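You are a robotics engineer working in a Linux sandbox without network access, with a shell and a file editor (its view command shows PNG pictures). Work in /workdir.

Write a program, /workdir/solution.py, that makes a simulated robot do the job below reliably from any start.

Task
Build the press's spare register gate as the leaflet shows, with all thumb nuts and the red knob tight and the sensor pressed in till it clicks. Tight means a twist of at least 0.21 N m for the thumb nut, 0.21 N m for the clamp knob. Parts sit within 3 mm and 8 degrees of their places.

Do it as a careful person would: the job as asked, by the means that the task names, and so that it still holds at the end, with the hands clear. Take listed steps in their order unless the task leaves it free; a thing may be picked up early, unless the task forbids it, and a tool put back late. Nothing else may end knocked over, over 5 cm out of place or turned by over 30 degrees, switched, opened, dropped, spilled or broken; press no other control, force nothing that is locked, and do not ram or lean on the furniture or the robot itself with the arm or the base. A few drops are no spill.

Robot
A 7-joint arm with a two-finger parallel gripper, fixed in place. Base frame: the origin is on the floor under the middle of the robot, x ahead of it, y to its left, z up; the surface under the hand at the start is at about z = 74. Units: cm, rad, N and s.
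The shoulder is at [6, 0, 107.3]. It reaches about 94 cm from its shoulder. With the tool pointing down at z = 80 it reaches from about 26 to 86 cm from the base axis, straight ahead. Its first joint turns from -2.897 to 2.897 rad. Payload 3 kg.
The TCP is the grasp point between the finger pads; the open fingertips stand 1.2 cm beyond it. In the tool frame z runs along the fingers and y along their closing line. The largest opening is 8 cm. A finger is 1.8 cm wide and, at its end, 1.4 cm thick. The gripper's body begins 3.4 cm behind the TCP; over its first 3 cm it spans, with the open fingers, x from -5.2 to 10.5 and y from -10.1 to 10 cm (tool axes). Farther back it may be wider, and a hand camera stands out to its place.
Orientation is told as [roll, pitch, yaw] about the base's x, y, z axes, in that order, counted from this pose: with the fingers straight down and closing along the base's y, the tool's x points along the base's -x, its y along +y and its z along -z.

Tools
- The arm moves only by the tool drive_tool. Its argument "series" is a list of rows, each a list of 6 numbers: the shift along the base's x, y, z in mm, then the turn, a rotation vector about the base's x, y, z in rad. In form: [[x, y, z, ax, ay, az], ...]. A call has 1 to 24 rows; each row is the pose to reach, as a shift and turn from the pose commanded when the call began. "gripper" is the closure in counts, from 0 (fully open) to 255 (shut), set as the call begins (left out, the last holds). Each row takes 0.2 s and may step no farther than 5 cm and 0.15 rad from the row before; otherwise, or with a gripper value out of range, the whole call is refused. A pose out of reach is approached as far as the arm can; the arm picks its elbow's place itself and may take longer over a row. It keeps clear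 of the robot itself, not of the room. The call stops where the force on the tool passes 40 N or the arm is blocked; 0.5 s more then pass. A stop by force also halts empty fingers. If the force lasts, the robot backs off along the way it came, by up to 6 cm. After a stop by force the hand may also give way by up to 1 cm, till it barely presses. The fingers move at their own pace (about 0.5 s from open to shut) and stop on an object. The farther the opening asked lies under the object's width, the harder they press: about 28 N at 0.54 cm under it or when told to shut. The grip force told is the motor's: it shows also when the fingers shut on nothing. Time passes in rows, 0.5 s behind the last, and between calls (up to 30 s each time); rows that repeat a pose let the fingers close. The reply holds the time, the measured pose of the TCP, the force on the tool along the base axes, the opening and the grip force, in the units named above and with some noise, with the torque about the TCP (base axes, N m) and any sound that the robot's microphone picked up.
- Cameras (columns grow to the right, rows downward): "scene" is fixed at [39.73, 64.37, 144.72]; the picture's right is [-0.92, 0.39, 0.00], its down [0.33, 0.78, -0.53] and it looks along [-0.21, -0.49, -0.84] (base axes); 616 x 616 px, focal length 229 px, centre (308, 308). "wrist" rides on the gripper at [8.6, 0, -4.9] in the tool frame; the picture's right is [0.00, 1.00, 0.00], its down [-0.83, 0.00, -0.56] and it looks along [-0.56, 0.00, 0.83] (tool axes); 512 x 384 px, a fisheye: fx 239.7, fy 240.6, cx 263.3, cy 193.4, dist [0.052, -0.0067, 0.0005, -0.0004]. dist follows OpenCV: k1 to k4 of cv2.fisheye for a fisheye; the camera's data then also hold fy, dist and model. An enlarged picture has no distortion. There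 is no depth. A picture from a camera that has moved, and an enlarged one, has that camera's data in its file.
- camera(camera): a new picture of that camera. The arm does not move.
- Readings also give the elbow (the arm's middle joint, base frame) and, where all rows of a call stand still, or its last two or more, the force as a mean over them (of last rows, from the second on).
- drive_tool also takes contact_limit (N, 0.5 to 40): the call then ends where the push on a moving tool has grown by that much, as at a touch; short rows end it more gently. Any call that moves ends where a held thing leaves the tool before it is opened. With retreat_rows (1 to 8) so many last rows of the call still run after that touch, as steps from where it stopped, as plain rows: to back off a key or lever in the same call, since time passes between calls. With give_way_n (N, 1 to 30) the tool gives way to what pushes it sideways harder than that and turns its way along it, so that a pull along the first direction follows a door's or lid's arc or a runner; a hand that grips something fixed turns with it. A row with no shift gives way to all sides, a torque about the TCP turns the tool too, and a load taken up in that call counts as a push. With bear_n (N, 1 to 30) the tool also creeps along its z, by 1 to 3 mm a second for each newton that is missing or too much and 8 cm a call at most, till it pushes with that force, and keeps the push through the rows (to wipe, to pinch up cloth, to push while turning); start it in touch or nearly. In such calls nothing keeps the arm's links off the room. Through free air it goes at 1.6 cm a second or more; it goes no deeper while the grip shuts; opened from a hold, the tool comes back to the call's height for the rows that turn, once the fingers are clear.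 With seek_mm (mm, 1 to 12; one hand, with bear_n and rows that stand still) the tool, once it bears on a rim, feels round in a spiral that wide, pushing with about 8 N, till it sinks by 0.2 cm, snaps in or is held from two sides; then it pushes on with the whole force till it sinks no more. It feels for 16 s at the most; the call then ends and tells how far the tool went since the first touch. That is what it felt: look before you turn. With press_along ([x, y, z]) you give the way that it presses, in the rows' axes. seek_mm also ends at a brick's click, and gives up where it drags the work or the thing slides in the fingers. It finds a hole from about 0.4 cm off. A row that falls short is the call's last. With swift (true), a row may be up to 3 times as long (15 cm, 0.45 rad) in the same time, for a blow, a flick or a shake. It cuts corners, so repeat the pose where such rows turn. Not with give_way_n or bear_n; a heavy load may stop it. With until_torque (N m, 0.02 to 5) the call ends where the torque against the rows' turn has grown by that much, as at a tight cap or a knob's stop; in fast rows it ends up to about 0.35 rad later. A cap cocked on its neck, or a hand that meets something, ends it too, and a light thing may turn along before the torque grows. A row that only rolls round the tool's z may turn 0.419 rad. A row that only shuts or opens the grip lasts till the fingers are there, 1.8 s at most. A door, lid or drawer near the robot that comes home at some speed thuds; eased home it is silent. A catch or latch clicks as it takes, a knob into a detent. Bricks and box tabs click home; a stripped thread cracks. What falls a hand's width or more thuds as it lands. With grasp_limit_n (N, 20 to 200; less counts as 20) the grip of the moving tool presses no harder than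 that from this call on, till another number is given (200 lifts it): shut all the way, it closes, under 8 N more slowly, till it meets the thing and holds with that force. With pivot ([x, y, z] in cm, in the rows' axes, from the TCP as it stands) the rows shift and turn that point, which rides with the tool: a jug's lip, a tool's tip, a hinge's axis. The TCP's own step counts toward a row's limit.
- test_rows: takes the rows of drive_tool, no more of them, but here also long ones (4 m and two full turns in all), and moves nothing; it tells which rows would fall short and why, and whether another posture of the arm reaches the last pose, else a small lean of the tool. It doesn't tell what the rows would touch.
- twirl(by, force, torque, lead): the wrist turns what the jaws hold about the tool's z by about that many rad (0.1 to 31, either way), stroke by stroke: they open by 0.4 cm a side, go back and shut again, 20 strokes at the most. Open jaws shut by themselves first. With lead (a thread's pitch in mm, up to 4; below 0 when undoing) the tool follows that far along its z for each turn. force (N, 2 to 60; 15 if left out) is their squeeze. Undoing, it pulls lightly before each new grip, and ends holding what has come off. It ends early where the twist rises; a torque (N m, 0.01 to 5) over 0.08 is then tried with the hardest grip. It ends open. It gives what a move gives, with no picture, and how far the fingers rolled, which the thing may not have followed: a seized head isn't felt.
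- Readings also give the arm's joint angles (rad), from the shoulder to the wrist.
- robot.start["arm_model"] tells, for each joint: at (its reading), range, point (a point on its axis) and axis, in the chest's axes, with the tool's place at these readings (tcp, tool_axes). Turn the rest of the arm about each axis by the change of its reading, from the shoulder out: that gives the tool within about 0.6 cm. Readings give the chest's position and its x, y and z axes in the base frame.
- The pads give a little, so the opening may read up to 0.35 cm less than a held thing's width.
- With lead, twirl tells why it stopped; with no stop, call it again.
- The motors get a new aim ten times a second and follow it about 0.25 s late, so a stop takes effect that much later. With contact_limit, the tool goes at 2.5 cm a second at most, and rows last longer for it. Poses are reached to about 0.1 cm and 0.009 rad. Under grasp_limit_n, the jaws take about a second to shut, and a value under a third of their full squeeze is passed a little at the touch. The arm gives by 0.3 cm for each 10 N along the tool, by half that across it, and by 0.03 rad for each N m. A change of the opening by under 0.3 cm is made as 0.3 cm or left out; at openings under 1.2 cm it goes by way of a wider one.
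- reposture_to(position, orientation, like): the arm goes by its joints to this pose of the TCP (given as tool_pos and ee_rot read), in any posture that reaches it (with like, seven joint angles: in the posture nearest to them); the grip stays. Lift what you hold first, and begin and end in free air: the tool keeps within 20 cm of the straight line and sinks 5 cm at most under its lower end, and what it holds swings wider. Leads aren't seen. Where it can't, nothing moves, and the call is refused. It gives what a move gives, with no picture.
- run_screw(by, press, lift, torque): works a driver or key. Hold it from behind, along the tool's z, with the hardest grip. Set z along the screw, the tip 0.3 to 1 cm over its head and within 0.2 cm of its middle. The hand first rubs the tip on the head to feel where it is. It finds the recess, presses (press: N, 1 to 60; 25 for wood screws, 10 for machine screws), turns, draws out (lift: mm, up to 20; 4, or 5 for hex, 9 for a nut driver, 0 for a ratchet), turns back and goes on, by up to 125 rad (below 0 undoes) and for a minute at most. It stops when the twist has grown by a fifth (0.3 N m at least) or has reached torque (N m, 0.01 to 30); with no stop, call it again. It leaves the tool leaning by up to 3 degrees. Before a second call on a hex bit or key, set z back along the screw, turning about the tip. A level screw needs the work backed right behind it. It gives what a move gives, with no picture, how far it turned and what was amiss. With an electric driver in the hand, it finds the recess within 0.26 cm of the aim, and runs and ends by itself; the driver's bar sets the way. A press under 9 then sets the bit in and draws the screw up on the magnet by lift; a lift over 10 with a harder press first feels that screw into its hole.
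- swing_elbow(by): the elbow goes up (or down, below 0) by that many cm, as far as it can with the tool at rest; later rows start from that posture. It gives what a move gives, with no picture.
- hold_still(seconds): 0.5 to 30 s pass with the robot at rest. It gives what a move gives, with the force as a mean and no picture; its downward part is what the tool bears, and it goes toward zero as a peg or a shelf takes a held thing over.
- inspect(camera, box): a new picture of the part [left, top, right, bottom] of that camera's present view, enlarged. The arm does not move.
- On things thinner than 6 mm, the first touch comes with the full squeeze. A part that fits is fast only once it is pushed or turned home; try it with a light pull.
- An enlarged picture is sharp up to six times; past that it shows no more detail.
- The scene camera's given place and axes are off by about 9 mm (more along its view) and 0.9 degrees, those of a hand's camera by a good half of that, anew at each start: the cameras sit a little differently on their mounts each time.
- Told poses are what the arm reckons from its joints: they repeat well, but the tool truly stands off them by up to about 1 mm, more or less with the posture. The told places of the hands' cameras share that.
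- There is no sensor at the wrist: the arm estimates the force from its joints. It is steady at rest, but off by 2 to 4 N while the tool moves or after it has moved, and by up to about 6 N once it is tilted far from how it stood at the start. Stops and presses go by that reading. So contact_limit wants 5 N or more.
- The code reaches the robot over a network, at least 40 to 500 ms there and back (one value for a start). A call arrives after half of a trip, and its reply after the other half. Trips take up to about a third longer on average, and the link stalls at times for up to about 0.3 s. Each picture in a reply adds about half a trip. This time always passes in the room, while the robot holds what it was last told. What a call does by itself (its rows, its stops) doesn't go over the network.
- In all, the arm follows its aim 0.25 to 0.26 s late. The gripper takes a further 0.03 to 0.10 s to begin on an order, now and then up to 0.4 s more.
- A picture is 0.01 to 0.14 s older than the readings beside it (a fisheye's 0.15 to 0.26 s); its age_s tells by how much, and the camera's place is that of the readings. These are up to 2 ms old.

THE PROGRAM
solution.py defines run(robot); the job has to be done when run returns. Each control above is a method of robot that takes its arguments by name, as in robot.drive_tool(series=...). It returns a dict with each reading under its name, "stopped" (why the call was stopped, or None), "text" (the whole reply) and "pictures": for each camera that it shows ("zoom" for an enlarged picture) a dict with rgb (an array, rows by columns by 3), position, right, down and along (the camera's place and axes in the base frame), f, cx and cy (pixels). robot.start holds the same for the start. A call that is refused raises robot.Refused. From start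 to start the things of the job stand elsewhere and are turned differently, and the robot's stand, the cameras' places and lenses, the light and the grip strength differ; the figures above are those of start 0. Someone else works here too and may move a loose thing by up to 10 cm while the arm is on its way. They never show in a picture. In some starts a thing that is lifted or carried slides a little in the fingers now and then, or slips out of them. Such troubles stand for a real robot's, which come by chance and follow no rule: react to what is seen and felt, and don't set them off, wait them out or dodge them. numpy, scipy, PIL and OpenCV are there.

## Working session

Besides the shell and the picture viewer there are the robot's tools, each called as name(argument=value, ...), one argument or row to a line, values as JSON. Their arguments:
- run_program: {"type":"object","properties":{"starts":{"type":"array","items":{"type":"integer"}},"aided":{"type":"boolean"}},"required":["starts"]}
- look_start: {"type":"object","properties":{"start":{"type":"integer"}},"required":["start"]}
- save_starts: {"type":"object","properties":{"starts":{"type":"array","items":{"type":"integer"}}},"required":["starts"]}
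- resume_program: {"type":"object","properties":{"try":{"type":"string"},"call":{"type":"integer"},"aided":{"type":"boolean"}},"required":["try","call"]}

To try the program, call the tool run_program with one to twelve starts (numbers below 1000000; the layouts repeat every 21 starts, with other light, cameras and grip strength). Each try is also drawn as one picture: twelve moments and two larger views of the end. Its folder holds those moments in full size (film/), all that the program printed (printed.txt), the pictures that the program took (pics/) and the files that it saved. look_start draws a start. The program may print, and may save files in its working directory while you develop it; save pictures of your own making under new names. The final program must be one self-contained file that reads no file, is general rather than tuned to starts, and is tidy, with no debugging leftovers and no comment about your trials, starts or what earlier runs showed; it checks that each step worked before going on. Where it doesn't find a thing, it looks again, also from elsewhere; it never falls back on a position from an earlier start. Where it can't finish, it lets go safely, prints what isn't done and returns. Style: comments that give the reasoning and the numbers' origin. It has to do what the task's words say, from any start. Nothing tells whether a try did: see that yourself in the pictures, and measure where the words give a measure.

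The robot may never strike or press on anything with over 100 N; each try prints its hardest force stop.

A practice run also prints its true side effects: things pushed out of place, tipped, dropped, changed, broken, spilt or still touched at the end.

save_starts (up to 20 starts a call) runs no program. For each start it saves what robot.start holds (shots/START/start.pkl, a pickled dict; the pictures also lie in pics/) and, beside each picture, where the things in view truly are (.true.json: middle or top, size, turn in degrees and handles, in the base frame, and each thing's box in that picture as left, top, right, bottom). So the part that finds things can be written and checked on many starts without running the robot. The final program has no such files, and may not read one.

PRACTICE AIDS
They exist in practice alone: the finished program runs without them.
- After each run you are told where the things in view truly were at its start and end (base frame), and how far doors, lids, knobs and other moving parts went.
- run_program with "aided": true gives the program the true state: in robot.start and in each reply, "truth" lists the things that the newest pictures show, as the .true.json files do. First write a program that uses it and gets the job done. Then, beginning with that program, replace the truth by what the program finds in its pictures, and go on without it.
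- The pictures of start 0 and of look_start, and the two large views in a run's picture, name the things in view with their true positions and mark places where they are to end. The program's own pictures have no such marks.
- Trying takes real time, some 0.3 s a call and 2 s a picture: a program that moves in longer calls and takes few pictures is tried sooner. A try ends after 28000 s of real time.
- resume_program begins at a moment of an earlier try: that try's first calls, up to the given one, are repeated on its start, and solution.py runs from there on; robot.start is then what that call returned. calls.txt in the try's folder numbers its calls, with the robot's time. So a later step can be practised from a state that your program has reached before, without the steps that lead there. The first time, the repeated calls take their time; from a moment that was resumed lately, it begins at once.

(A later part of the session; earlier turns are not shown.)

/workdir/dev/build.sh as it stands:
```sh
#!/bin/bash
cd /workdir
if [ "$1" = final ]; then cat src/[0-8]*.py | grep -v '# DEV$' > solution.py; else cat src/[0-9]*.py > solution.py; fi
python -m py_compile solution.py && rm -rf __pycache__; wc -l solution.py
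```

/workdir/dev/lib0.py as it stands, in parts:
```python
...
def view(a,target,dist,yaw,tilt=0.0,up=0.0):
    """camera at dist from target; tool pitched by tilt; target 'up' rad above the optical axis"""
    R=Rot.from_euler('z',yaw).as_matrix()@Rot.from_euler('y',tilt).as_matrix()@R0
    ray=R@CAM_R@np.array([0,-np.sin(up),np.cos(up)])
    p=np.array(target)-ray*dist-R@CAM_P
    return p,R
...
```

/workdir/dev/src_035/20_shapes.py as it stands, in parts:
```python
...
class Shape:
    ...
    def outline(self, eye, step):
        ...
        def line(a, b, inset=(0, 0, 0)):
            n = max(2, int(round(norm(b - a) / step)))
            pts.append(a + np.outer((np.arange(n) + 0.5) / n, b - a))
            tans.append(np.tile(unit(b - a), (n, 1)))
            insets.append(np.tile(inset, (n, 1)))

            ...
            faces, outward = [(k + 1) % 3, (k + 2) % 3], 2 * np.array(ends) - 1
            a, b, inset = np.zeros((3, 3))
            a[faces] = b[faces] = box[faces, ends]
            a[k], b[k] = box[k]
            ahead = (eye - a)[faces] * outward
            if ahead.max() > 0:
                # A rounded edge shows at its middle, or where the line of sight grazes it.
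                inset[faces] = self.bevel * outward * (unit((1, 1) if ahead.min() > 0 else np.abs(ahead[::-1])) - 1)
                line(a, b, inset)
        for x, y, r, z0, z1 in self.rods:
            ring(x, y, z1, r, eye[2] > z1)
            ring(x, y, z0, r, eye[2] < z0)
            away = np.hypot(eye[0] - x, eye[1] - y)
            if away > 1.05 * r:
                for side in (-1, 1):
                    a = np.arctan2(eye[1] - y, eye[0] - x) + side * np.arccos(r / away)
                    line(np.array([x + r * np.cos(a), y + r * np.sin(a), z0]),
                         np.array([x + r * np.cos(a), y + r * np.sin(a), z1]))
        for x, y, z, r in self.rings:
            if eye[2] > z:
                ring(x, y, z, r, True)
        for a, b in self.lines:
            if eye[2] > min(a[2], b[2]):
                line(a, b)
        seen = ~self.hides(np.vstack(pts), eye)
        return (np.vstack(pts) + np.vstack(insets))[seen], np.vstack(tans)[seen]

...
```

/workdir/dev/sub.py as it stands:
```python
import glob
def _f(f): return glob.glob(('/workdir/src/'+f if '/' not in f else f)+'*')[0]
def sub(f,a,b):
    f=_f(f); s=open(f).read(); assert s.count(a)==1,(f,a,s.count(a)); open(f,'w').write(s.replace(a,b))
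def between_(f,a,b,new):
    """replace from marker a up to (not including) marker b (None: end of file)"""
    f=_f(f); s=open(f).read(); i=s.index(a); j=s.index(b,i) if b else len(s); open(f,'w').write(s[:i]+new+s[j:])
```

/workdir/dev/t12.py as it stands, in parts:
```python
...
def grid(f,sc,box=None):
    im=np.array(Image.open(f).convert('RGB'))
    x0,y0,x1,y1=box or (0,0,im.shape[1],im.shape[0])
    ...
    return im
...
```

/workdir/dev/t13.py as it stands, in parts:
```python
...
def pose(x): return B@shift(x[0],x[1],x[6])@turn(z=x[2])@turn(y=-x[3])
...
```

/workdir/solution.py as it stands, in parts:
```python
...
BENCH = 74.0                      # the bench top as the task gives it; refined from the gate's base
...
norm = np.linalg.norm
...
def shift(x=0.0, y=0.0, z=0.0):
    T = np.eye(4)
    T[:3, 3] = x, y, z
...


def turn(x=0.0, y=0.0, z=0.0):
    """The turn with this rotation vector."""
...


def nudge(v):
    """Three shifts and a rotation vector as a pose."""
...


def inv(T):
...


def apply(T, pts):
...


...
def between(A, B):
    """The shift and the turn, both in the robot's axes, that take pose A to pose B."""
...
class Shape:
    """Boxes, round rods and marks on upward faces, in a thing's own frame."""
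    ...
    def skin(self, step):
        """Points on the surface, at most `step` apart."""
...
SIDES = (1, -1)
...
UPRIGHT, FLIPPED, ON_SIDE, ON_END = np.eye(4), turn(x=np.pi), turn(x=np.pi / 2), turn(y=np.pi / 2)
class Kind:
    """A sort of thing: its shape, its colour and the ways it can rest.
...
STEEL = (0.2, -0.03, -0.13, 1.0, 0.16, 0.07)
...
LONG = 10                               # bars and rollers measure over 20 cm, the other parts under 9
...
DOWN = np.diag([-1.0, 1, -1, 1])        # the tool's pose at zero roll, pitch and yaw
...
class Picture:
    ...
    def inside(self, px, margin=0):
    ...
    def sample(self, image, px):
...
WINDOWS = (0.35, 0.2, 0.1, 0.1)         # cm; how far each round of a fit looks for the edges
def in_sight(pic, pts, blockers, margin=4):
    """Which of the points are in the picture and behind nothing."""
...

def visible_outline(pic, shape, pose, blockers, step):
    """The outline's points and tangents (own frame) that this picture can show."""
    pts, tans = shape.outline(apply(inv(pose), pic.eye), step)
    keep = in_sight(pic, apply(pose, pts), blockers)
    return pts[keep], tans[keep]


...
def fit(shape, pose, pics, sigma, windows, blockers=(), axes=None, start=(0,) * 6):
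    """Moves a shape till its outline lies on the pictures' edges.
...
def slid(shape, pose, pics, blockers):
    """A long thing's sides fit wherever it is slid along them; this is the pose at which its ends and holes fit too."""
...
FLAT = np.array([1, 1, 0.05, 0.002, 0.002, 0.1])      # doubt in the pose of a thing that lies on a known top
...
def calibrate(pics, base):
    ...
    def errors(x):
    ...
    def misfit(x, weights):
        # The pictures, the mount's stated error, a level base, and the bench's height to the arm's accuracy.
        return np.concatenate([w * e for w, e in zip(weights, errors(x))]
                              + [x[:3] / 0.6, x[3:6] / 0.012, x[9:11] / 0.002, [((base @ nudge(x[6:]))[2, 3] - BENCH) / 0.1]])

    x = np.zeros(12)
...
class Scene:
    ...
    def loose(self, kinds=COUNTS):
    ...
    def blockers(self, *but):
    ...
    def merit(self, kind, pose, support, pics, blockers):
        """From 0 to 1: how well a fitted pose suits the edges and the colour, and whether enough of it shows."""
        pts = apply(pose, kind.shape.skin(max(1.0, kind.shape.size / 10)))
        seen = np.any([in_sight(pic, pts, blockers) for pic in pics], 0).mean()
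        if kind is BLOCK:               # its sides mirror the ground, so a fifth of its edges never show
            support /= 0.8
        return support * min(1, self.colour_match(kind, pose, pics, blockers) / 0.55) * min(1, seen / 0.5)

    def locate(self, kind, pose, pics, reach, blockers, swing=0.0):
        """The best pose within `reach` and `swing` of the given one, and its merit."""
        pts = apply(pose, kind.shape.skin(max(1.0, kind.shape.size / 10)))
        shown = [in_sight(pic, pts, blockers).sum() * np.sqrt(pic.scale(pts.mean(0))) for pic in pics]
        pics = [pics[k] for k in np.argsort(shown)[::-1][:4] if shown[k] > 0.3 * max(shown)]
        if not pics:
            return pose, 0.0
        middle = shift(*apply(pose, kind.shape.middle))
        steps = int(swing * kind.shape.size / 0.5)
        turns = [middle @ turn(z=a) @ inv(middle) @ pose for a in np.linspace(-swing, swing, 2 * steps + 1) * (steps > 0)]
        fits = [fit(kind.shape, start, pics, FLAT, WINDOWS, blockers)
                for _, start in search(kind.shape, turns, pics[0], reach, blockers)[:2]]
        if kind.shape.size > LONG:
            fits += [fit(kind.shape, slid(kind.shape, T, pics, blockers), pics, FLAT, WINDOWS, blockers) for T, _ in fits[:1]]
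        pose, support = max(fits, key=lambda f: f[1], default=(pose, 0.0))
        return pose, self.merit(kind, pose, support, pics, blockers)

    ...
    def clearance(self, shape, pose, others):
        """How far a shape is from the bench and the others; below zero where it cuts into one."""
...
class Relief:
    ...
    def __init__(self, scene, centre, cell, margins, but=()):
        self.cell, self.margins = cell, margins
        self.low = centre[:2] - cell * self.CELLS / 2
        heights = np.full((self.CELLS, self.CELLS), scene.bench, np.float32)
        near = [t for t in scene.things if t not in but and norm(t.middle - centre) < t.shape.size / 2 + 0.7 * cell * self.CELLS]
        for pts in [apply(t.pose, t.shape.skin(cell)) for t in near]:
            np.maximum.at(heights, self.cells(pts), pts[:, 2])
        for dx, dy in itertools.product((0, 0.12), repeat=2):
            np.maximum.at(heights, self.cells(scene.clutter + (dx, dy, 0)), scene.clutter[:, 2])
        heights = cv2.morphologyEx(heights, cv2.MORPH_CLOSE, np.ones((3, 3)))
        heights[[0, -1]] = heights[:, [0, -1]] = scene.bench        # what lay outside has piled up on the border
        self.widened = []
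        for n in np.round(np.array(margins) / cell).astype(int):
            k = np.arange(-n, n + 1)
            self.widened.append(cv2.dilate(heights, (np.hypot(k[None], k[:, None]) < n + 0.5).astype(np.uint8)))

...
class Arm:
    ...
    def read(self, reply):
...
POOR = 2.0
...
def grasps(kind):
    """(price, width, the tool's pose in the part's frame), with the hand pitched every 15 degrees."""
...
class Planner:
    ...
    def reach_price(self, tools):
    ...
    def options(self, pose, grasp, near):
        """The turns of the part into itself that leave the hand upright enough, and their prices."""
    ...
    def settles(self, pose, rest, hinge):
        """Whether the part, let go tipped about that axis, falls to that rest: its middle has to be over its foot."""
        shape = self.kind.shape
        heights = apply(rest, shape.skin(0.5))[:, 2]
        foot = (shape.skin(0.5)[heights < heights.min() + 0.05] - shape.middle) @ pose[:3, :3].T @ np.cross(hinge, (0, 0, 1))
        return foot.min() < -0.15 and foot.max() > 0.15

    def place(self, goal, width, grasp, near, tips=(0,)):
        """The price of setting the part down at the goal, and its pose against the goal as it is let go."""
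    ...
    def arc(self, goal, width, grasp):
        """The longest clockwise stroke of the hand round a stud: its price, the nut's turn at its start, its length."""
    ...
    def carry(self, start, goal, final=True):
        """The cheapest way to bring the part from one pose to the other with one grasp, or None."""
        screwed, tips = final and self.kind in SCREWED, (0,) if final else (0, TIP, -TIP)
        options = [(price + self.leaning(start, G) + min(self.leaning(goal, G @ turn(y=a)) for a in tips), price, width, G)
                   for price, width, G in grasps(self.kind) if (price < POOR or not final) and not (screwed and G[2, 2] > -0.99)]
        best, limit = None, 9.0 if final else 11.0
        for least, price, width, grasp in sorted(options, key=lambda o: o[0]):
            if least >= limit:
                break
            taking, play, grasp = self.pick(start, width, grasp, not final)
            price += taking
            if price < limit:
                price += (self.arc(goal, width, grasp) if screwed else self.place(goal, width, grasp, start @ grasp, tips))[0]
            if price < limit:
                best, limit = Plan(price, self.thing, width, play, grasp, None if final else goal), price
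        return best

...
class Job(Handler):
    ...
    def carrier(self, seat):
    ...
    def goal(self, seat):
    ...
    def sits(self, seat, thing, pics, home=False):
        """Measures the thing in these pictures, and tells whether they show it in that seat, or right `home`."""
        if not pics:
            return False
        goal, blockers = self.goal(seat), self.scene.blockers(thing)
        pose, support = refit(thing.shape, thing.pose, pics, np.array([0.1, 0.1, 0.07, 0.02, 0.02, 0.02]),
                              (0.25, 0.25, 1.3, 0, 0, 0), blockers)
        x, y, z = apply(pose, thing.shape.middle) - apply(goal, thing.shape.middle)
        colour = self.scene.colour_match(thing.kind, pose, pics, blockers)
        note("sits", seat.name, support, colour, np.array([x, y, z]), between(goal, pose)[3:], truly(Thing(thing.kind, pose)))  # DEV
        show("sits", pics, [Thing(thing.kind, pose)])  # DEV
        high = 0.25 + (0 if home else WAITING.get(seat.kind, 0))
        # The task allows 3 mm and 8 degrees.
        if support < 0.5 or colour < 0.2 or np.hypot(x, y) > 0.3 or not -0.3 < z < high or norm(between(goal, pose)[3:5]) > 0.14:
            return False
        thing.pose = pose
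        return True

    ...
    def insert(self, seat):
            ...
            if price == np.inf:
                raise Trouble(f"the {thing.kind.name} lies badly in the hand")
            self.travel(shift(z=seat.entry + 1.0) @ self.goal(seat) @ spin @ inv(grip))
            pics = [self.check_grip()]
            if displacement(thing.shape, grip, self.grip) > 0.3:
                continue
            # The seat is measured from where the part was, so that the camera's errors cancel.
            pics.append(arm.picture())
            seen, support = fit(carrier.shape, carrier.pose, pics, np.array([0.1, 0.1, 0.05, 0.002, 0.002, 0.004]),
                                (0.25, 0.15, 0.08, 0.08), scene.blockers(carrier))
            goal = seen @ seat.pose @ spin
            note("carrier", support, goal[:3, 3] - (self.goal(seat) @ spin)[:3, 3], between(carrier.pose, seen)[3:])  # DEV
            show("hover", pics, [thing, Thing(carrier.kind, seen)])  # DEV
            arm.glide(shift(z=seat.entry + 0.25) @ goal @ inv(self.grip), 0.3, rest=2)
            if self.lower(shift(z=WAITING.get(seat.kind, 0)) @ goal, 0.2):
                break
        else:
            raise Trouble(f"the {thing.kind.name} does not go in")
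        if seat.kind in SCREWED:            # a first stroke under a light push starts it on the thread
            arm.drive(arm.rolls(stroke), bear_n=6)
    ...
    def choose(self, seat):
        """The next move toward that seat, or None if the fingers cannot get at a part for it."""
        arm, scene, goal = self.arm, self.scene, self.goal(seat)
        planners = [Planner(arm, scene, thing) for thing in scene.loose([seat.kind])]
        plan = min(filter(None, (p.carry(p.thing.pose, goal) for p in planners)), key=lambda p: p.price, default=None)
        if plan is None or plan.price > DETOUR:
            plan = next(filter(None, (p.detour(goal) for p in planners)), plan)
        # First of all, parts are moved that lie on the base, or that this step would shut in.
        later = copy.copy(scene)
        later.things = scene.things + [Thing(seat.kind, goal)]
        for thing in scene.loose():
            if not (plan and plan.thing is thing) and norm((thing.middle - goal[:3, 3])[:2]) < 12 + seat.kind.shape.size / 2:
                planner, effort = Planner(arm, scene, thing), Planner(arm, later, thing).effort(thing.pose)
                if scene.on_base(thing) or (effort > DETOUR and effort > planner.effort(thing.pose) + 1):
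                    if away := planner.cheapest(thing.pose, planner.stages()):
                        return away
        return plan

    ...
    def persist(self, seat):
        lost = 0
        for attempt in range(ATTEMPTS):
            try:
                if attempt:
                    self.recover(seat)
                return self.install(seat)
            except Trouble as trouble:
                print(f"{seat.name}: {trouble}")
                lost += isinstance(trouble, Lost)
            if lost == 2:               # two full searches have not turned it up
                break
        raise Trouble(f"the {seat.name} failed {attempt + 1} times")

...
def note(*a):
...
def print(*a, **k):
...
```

```bash
cd /workdir && python - <<'EOF'
exec(open('dev/sub.py').read())
sub('70','''    except Trouble as trouble:
        print(f"Stopped: {trouble}.")
''','''    except Exception as trouble:        # whatever stopped the job, the hand must not be left holding a part
        print(f"Stopped: {trouble}.")
        if not isinstance(trouble, Trouble): import traceback; print(traceback.format_exc()[-900:])  # DEV
''')
EOF
dev/build.sh final; python -m pyflakes solution.py 2>&1 | head; python -m pycodestyle --max-line-length=120 solution.py 2>&1 | head -5; awk 'length > 120 {print FILENAME":"FNR": "length": "$0}' solution.py; grep -n -i -E "note\(|show\(|truly|checkpoint|resumed|DEV|trial|earlier|start [0-9]" solution.py
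```

```text
2181 solution.py
python3.13: No module named pyflakes
python3.13: No module named pycodestyle
solution.py:278: 123: FINGER = Kind("stop finger", Shape(boxes=[(-1, 1, -0.4, 0.4, 0, 4)], bevel=0.08), (-1.1, -0.4, -0.08, 0.65, 0.65, 0.15), 2,
solution.py:292: 137: SENSOR = Kind("sheet sensor", Shape(rods=[(0, 0, 1.1, 3.0, 5.38), (0, 0, 0.54, 0.05, 3.0)], hidden=[(-0.2, 0.2, -0.2, 0.2, 5.38, 5.55)]),
solution.py:296: 122: GUIDE = Kind("side guide", Shape(boxes=[(-3.8, 3.8, -1.18, 1.18, 0, 1.4)], rings=[(s * 2.2, 0, 1.4, 0.38) for s in SIDES],
solution.py:475: 122:     before, after = (pic.sample(pic.soft, rays + s * along[:, None]) + pic.sample(pic.soft, rays + 3 * s * along[:, None])
solution.py:547: 122:         pic.maps[shrink, border] = np.array([np.pad(cv2.GaussianBlur(c, (0, 0), 0.6), border) for c in clear], np.float32)
solution.py:709: 126:                               + [x[:3] / 0.6, x[3:6] / 0.012, x[9:11] / 0.002, [((base @ nudge(x[6:]))[2, 3] - BENCH) / 0.1]])
solution.py:777: 121:         return inside.all(1).mean() > 0.5 and np.any([in_sight(pic, pts, blockers) for pic in self.pics], 0).mean() > 0.5
solution.py:899: 122:         turns = [middle @ turn(z=a) @ inv(middle) @ pose for a in np.linspace(-swing, swing, 2 * steps + 1) * (steps > 0)]
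solution.py:903: 126:             fits += [fit(kind.shape, slid(kind.shape, T, pics, blockers), pics, FLAT, WINDOWS, blockers) for T, _ in fits[:1]]
solution.py:978: 123:                     found.append((merit * (1 if self.clearance(kind.shape, pose, self.blockers()) > -0.35 else 0.5), pose))
solution.py:1033: 121:         self.clutter = np.vstack([self.clutter[~stale], view.grid[cv2.erode(odd.astype(np.uint8), np.ones((2, 2))) > 0]])
solution.py:1054: 129:         near = [t for t in scene.things if t not in but and norm(t.middle - centre) < t.shape.size / 2 + 0.7 * cell * self.CELLS]
solution.py:1265: 123:             ((0, 0, 2.25), 2, 4.5, POOR), ((0, 0, 2.75), 3, 2.3, 2.5), ((0, 0, 4.1), 1, 0.6, 3), ((0, 0, 4.1), 3, 0.6, 3)],
solution.py:1267: 122:     BRIDGE: [((0, 2, 0.6), 1, 6.4, 0), ((0, 2.3, 0.6), 0, 2.7, 1.0)] + [((x, 0, 0.6), 1, 2.4, POOR) for x in (-2.6, 2.6)],
solution.py:1268: 121:     SENSOR: [((0, 0, 4.4), 1, 2.2, 0), ((0, 0, 2.78), 2, 5.55, POOR)] + [((0, 0, z), 1, 1.08, POOR) for z in (1.8, 1.0)],
solution.py:1269: 131:     PAD: [((x, 0, 1.3), 1, 1.8, 0.3 * abs(x)) for x in (0, 1.5, -1.5)] + [((0, 0, 1.3), 0, 5.0, 0.6), ((0, 0, 1.1), 2, 2.2, POOR)],
solution.py:1310: 131:         for way, pitch in itertools.product((0, np.pi) if kind.spins == 1 or axis == 2 else (0,), np.arange(-11, 13) * np.pi / 12):
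solution.py:1311: 142:             out.append((max(price, extra) + extra / 4, width, shift(*point) @ closing @ turn(y=pitch) @ turn(z=way) @ DOWN @ shift(z=-depth)))
solution.py:1386: 125:         foot = (shape.skin(0.5)[heights < heights.min() + 0.05] - shape.middle) @ pose[:3, :3].T @ np.cross(hinge, (0, 0, 1))
solution.py:1396: 122:                 tools[:, 2, 3] += [apply(goal, skin)[:, 2].min() - apply(T @ inv(grasp), skin)[:, 2].min() for T in tools]
solution.py:1398: 126:                     price += [0 if self.settles(T @ inv(grasp), goal @ S, T[:3, 1]) else np.inf for T, S in zip(tools, turns)]
solution.py:1426: 123:         options = [(price + self.leaning(start, G) + min(self.leaning(goal, G @ turn(y=a)) for a in tips), price, width, G)
solution.py:1427: 129:                    for price, width, G in grasps(self.kind) if (price < POOR or not final) and not (screwed and G[2, 2] > -0.99)]
solution.py:1435: 126:                 price += (self.arc(goal, width, grasp) if screwed else self.place(goal, width, grasp, start @ grasp, tips))[0]
solution.py:1488: 130:         yaw, roll, pitch = np.reshape(np.meshgrid(np.arange(24) * np.pi / 12, (0, 0.3, -0.3), np.linspace(-0.5, 0.5, 5)), (3, -1))
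solution.py:1489: 123:         turns = np.array([turn(z=np.arctan2(way[1], way[0]) + c) @ turn(a, b) @ DOWN for c, a, b in zip(yaw, roll, pitch)])
solution.py:1502: 123:             price = np.where(lift < top - foot - 0.5, lift + np.hypot(roll, pitch) + 0.5 * np.abs(np.sin(2 * yaw)), np.inf)
solution.py:1559: 132:             rows = max(norm((b - a)[:3] * (max(a[1], b[1]), 1, 1)) / 4, (abs(b[0] + b[3] - a[0] - a[3]) + norm((b - a)[4:])) / 0.13)
solution.py:1937: 129:         if support < 0.5 or colour < 0.2 or np.hypot(x, y) > 0.3 or not -0.3 < z < high or norm(between(goal, pose)[3:5]) > 0.14:
solution.py:2060: 125:             if not (plan and plan.thing is thing) and norm((thing.middle - goal[:3, 3])[:2]) < 12 + seat.kind.shape.size / 2:
1244:        return self.develop(self.robot.inspect(camera="wrist", box=box)["pictures"]["zoom"])
1246:    def develop(self, data):
1667:                pic = arm.develop(arm.robot.start["pictures"]["wrist"])
1670:                pic = arm.develop(arm.robot.camera(camera="wrist")["pictures"]["wrist"])
```

```bash
cd /workdir && cat > dev/lint.py <<'EOF'
import ast, re, builtins, symtable, collections
src = open('/workdir/solution.py').read()
tree = ast.parse(src)
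words = collections.Counter(re.findall(r"[A-Za-z_]\w*", re.sub(r'""".*?"""|#[^\n]*', '', src, flags=re.S)))
for n in ast.walk(tree):
    if isinstance(n, (ast.FunctionDef, ast.ClassDef)) and words[n.name] < 2 and not n.name.startswith('__'): print('unused def', n.name)
    if isinstance(n, (ast.Import, ast.ImportFrom)):
        for a in n.names:
            if words[a.asname or a.name] < 2: print('unused import', a.name)
stores = {n.attr for n in ast.walk(tree) if isinstance(n, ast.Attribute) and isinstance(n.ctx, ast.Store)}
loads = {n.attr for n in ast.walk(tree) if isinstance(n, ast.Attribute) and isinstance(n.ctx, ast.Load)}
print('attrs never read', stores - loads)
top = {t.id for n in tree.body for t in ast.walk(n) if isinstance(n, (ast.Assign, ast.For)) and isinstance(t, ast.Name) and isinstance(t.ctx, ast.Store)}
allloads = collections.Counter(n.id for n in ast.walk(tree) if isinstance(n, ast.Name) and isinstance(n.ctx, ast.Load))
print('globals never read', [t for t in top if not allloads[t]])
for f in ast.walk(tree):
    if isinstance(f, ast.FunctionDef):
        st = {n.id for n in ast.walk(f) if isinstance(n, ast.Name) and isinstance(n.ctx, ast.Store)} | {a.arg for a in f.args.args + f.args.kwonlyargs}
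        ld = {n.id for n in ast.walk(f) if isinstance(n, ast.Name) and isinstance(n.ctx, ast.Load)}
        u = st - ld - {'_', 'self'}
        if u: print('unused local', f.name, u)
defined = top | {n.name for n in tree.body if isinstance(n, (ast.FunctionDef, ast.ClassDef))} | {(a.asname or a.name) for n in tree.body if isinstance(n, (ast.Import, ast.ImportFrom)) for a in n.names} | set(dir(builtins))
def walk(t):
    for s in t.get_symbols():
        if s.is_global() and s.is_referenced() and s.get_name() not in defined: print('undefined', t.get_name(), s.get_name())
    for c in t.get_children(): walk(c)
walk(symtable.symtable(src, 'x', 'exec'))
EOF
python dev/lint.py
```

```text
attrs never read {'margins'}
globals never read ['_']
unused local insert {'support'}
```

```bash
cd /workdir && cp -r src dev/src_042 && python - <<'EOF'
exec(open('dev/sub.py').read())
sub('25','''FINGER = Kind("stop finger", Shape(boxes=[(-1, 1, -0.4, 0.4, 0, 4)], bevel=0.08), (-1.1, -0.4, -0.08, 0.65, 0.65, 0.15), 2,
              (UPRIGHT, ON_SIDE, ON_END))         # black, but its sides mirror the wood''',
'''FINGER = Kind("stop finger", Shape(boxes=[(-1, 1, -0.4, 0.4, 0, 4)], bevel=0.08),       # black, but it mirrors wood
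              (-1.1, -0.4, -0.08, 0.65, 0.65, 0.15), 2, (UPRIGHT, ON_SIDE, ON_END))''')
sub('25','''SENSOR = Kind("sheet sensor", Shape(rods=[(0, 0, 1.1, 3.0, 5.38), (0, 0, 0.54, 0.05, 3.0)], hidden=[(-0.2, 0.2, -0.2, 0.2, 5.38, 5.55)]),
''','''SENSOR = Kind("sheet sensor", Shape(rods=[(0, 0, 1.1, 3.0, 5.38), (0, 0, 0.54, 0.05, 3.0)],
                                    hidden=[(-0.2, 0.2, -0.2, 0.2, 5.38, 5.55)]),
''')
sub('25','''GUIDE = Kind("side guide", Shape(boxes=[(-3.8, 3.8, -1.18, 1.18, 0, 1.4)], rings=[(s * 2.2, 0, 1.4, 0.38) for s in SIDES],
                                 bevel=0.08), STEEL, 2, (UPRIGHT, ON_SIDE))''','''GUIDE = Kind("side guide", Shape(boxes=[(-3.8, 3.8, -1.18, 1.18, 0, 1.4)], bevel=0.08,
                                 rings=[(s * 2.2, 0, 1.4, 0.38) for s in SIDES]), STEEL, 2, (UPRIGHT, ON_SIDE))''')
sub('30','''    before, after = (pic.sample(pic.soft, rays + s * along[:, None]) + pic.sample(pic.soft, rays + 3 * s * along[:, None])
                     for s in SIDES)''','''    before, after = (sum(pic.sample(pic.soft, rays + s * n * along[:, None]) for n in (1, 3)) for s in SIDES)''')
sub('30','''        pic.maps[shrink, border] = np.array([np.pad(cv2.GaussianBlur(c, (0, 0), 0.6), border) for c in clear], np.float32)
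''','''        spread = [np.pad(cv2.GaussianBlur(c, (0, 0), 0.6), border) for c in clear]
        pic.maps[shrink, border] = np.array(spread, np.float32)
''')
sub('35','''        return np.concatenate([w * e for w, e in zip(weights, errors(x))]
                              + [x[:3] / 0.6, x[3:6] / 0.012, x[9:11] / 0.002, [((base @ nudge(x[6:]))[2, 3] - BENCH) / 0.1]])
''','''        height = (base @ nudge(x[6:]))[2, 3]
        return np.concatenate([w * e for w, e in zip(weights, errors(x))]
                              + [x[:3] / 0.6, x[3:6] / 0.012, x[9:11] / 0.002, [(height - BENCH) / 0.1]])
''')
sub('40','''        return inside.all(1).mean() > 0.5 and np.any([in_sight(pic, pts, blockers) for pic in self.pics], 0).mean() > 0.5
''','''        return inside.all(1).mean() > 0.5 and share_in_sight(self.pics, pts, blockers) > 0.5
''')
sub('40','''        seen = np.any([in_sight(pic, pts, blockers) for pic in pics], 0).mean()
''','''        seen = share_in_sight(pics, pts, blockers)
''')
sub('30','''def visible_outline(''','''def share_in_sight(pics, pts, blockers):
    return np.any([in_sight(pic, pts, blockers) for pic in pics], 0).mean()


def visible_outline(''')
sub('40','''        turns = [middle @ turn(z=a) @ inv(middle) @ pose for a in np.linspace(-swing, swing, 2 * steps + 1) * (steps > 0)]
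''','''        angles = np.linspace(-swing, swing, 2 * steps + 1) if steps else [0]
        turns = [middle @ turn(z=a) @ inv(middle) @ pose for a in angles]
''')
sub('40','''        if kind.shape.size > LONG:
            fits += [fit(kind.shape, slid(kind.shape, T, pics, blockers), pics, FLAT, WINDOWS, blockers) for T, _ in fits[:1]]
''','''        if fits and kind.shape.size > LONG:
            fits.append(fit(kind.shape, slid(kind.shape, fits[0][0], pics, blockers), pics, FLAT, WINDOWS, blockers))
''')
sub('40','''                    found.append((merit * (1 if self.clearance(kind.shape, pose, self.blockers()) > -0.35 else 0.5), pose))
''','''                    clear = self.clearance(kind.shape, pose, self.blockers()) > -0.35
                    found.append((merit if clear else merit / 2, pose))
''')
sub('40','''        self.clutter = np.vstack([self.clutter[~stale], view.grid[cv2.erode(odd.astype(np.uint8), np.ones((2, 2))) > 0]])
''','''        fresh = view.grid[cv2.erode(odd.astype(np.uint8), np.ones((2, 2))) > 0]
        self.clutter = np.vstack([self.clutter[~stale], fresh])
''')
sub('40','''        self.cell, self.margins = cell, margins
''','''        self.cell = cell
''')
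sub('40','''        near = [t for t in scene.things if t not in but and norm(t.middle - centre) < t.shape.size / 2 + 0.7 * cell * self.CELLS]
''','''        reach = 0.7 * cell * self.CELLS         # to the map's corners
        near = [t for t in scene.things if t not in but and norm(t.middle - centre) < t.shape.size / 2 + reach]
''')
sub('55','''            ((0, 0, 2.25), 2, 4.5, POOR), ((0, 0, 2.75), 3, 2.3, 2.5), ((0, 0, 4.1), 1, 0.6, 3), ((0, 0, 4.1), 3, 0.6, 3)],''',
'''            ((0, 0, 2.25), 2, 4.5, POOR), ((0, 0, 2.75), 3, 2.3, 2.5),
            ((0, 0, 4.1), 1, 0.6, 3), ((0, 0, 4.1), 3, 0.6, 3)],''')
sub('55','''((0, 2.3, 0.6), 0, 2.7, 1.0)] + [((x, 0, 0.6), 1, 2.4, POOR) for x in (-2.6, 2.6)],''','''((0, 2.3, 0.6), 0, 2.7, 1.0)]
    + [((x, 0, 0.6), 1, 2.4, POOR) for x in (-2.6, 2.6)],''')
sub('55','''((0, 0, 2.78), 2, 5.55, POOR)] + [((0, 0, z), 1, 1.08, POOR) for z in (1.8, 1.0)],''','''((0, 0, 2.78), 2, 5.55, POOR)]
    + [((0, 0, z), 1, 1.08, POOR) for z in (1.8, 1.0)],''')
sub('55','''for x in (0, 1.5, -1.5)] + [((0, 0, 1.3), 0, 5.0, 0.6), ((0, 0, 1.1), 2, 2.2, POOR)],''','''for x in (0, 1.5, -1.5)]
    + [((0, 0, 1.3), 0, 5.0, 0.6), ((0, 0, 1.1), 2, 2.2, POOR)],''')
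sub('55','''        for way, pitch in itertools.product((0, np.pi) if kind.spins == 1 or axis == 2 else (0,), np.arange(-11, 13) * np.pi / 12):
            out.append((max(price, extra) + extra / 4, width, shift(*point) @ closing @ turn(y=pitch) @ turn(z=way) @ DOWN @ shift(z=-depth)))
''','''        ways = (0, np.pi) if kind.spins == 1 or axis == 2 else (0,)
        for way, pitch in itertools.product(ways, np.arange(-11, 13) * np.pi / 12):
            tool = shift(*point) @ closing @ turn(y=pitch) @ turn(z=way) @ DOWN @ shift(z=-depth)
            out.append((max(price, extra) + extra / 4, width, tool))
''')
sub('55','''        shape = self.kind.shape
        heights = apply(rest, shape.skin(0.5))[:, 2]
        foot = (shape.skin(0.5)[heights < heights.min() + 0.05] - shape.middle) @ pose[:3, :3].T @ np.cross(hinge, (0, 0, 1))
''','''        skin, middle = self.kind.shape.skin(0.5), self.kind.shape.middle
        heights = apply(rest, skin)[:, 2]
        foot = (skin[heights < heights.min() + 0.05] - middle) @ pose[:3, :3].T @ np.cross(hinge, (0, 0, 1))
''')
sub('55','''                tools[:, 2, 3] += [apply(goal, skin)[:, 2].min() - apply(T @ inv(grasp), skin)[:, 2].min() for T in tools]
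                if tip:
                    price += [0 if self.settles(T @ inv(grasp), goal @ S, T[:3, 1]) else np.inf for T, S in zip(tools, turns)]
''','''                foot = apply(goal, skin)[:, 2].min()
                tools[:, 2, 3] += [foot - apply(T @ inv(grasp), skin)[:, 2].min() for T in tools]
                if tip:
                    price += [0 if self.settles(T @ inv(grasp), goal @ S, T[:3, 1]) else np.inf
                              for T, S in zip(tools, turns)]
''')
sub('55','''        options = [(price + self.leaning(start, G) + min(self.leaning(goal, G @ turn(y=a)) for a in tips), price, width, G)
                   for price, width, G in grasps(self.kind) if (price < POOR or not final) and not (screwed and G[2, 2] > -0.99)]
''','''        options = []                    # each with the least that it can cost, so that most need no closer look
        for price, width, grasp in grasps(self.kind):
            if (price < POOR or not final) and not (screwed and grasp[2, 2] > -0.99):
                leaning = min(self.leaning(goal, grasp @ turn(y=tip)) for tip in tips)
                options.append((price + self.leaning(start, grasp) + leaning, price, width, grasp))
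''')
sub('55','''            if price < limit:
                price += (self.arc(goal, width, grasp) if screwed else self.place(goal, width, grasp, start @ grasp, tips))[0]
''','''            if price < limit and screwed:
                price += self.arc(goal, width, grasp)[0]
            elif price < limit:
                price += self.place(goal, width, grasp, start @ grasp, tips)[0]
''')
sub('55','''        yaw, roll, pitch = np.reshape(np.meshgrid(np.arange(24) * np.pi / 12, (0, 0.3, -0.3), np.linspace(-0.5, 0.5, 5)), (3, -1))
        turns = np.array([turn(z=np.arctan2(way[1], way[0]) + c) @ turn(a, b) @ DOWN for c, a, b in zip(yaw, roll, pitch)])
''','''        angles = np.meshgrid(np.arange(24) * np.pi / 12, (0, 0.3, -0.3), np.linspace(-0.5, 0.5, 5))
        heading, (yaw, roll, pitch) = np.arctan2(way[1], way[0]), np.reshape(angles, (3, -1))
        turns = np.array([turn(z=heading + c) @ turn(a, b) @ DOWN for c, a, b in zip(yaw, roll, pitch)])
''')
sub('55','''            price = np.where(lift < top - foot - 0.5, lift + np.hypot(roll, pitch) + 0.5 * np.abs(np.sin(2 * yaw)), np.inf)
            price += self.reach_price(tools)
''','''            price = lift + np.hypot(roll, pitch) + 0.5 * np.abs(np.sin(2 * yaw)) + self.reach_price(tools)
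            price[lift >= top - foot - 0.5] = np.inf
''')
sub('60','''            rows = max(norm((b - a)[:3] * (max(a[1], b[1]), 1, 1)) / 4, (abs(b[0] + b[3] - a[0] - a[3]) + norm((b - a)[4:])) / 0.13)
''','''            d = b - a
            rows = max(norm(d[:3] * (max(a[1], b[1]), 1, 1)) / 4, (abs(d[0] + d[3]) + norm(d[4:])) / 0.13)
''')
sub('70','''        # The task allows 3 mm and 8 degrees.
        if support < 0.5 or colour < 0.2 or np.hypot(x, y) > 0.3 or not -0.3 < z < high or norm(between(goal, pose)[3:5]) > 0.14:
            return False
''','''        # The task allows 3 mm and 8 degrees.
        placed = np.hypot(x, y) < 0.3 and -0.3 < z < high and norm(between(goal, pose)[3:5]) < 0.14
        if support < 0.5 or colour < 0.2 or not placed:
            return False
''')
sub('70','''        for thing in scene.loose():
            if not (plan and plan.thing is thing) and norm((thing.middle - goal[:3, 3])[:2]) < 12 + seat.kind.shape.size / 2:
''','''        for thing in scene.loose():
            near = norm((thing.middle - goal[:3, 3])[:2]) < 12 + seat.kind.shape.size / 2
            if near and not (plan and plan.thing is thing):
''')
sub('70','''            seen, support = fit(carrier.shape, carrier.pose, pics, np.array([0.1, 0.1, 0.05, 0.002, 0.002, 0.004]),
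                                (0.25, 0.15, 0.08, 0.08), scene.blockers(carrier))
''','''            seen = fit(carrier.shape, carrier.pose, pics, np.array([0.1, 0.1, 0.05, 0.002, 0.002, 0.004]),
                       (0.25, 0.15, 0.08, 0.08), scene.blockers(carrier))[0]
''')
sub('70','note("carrier", support, ','note("carrier", ')
EOF
dev/build.sh final; python dev/lint.py; awk 'length > 120 {print FILENAME":"FNR": "length": "$0}' solution.py; grep -n "def line" solution.py; dev/build.sh
```

```text
2208 solution.py
attrs never read set()
globals never read ['_']
81:def line(A, B, step, angle=0.12):
110:        def line(a, b, inset=(0, 0, 0)):
2357 solution.py
```

```bash
cd /workdir && python - <<'EOF'
import re
p='src/20_shapes.py'; s=open(p).read()
s=s.replace("def line(a, b, inset","def edge(a, b, inset").replace("                line(a, b, inset)","                edge(a, b, inset)").replace("                    line(np.array([x + r","                    edge(np.array([x + r").replace("                line(a, b)\n","                edge(a, b)\n")
open(p,'w').write(s)
EOF
grep -n "line(\|edge(" src/20_shapes.py; dev/build.sh
```

```text
21:    def outline(self, eye, step):
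25:        def edge(a, b, inset=(0, 0, 0)):
49:                edge(a, b, inset)
57:                    edge(np.array([x + r * np.cos(a), y + r * np.sin(a), z0]),
64:                edge(a, b)
2357 solution.py
```

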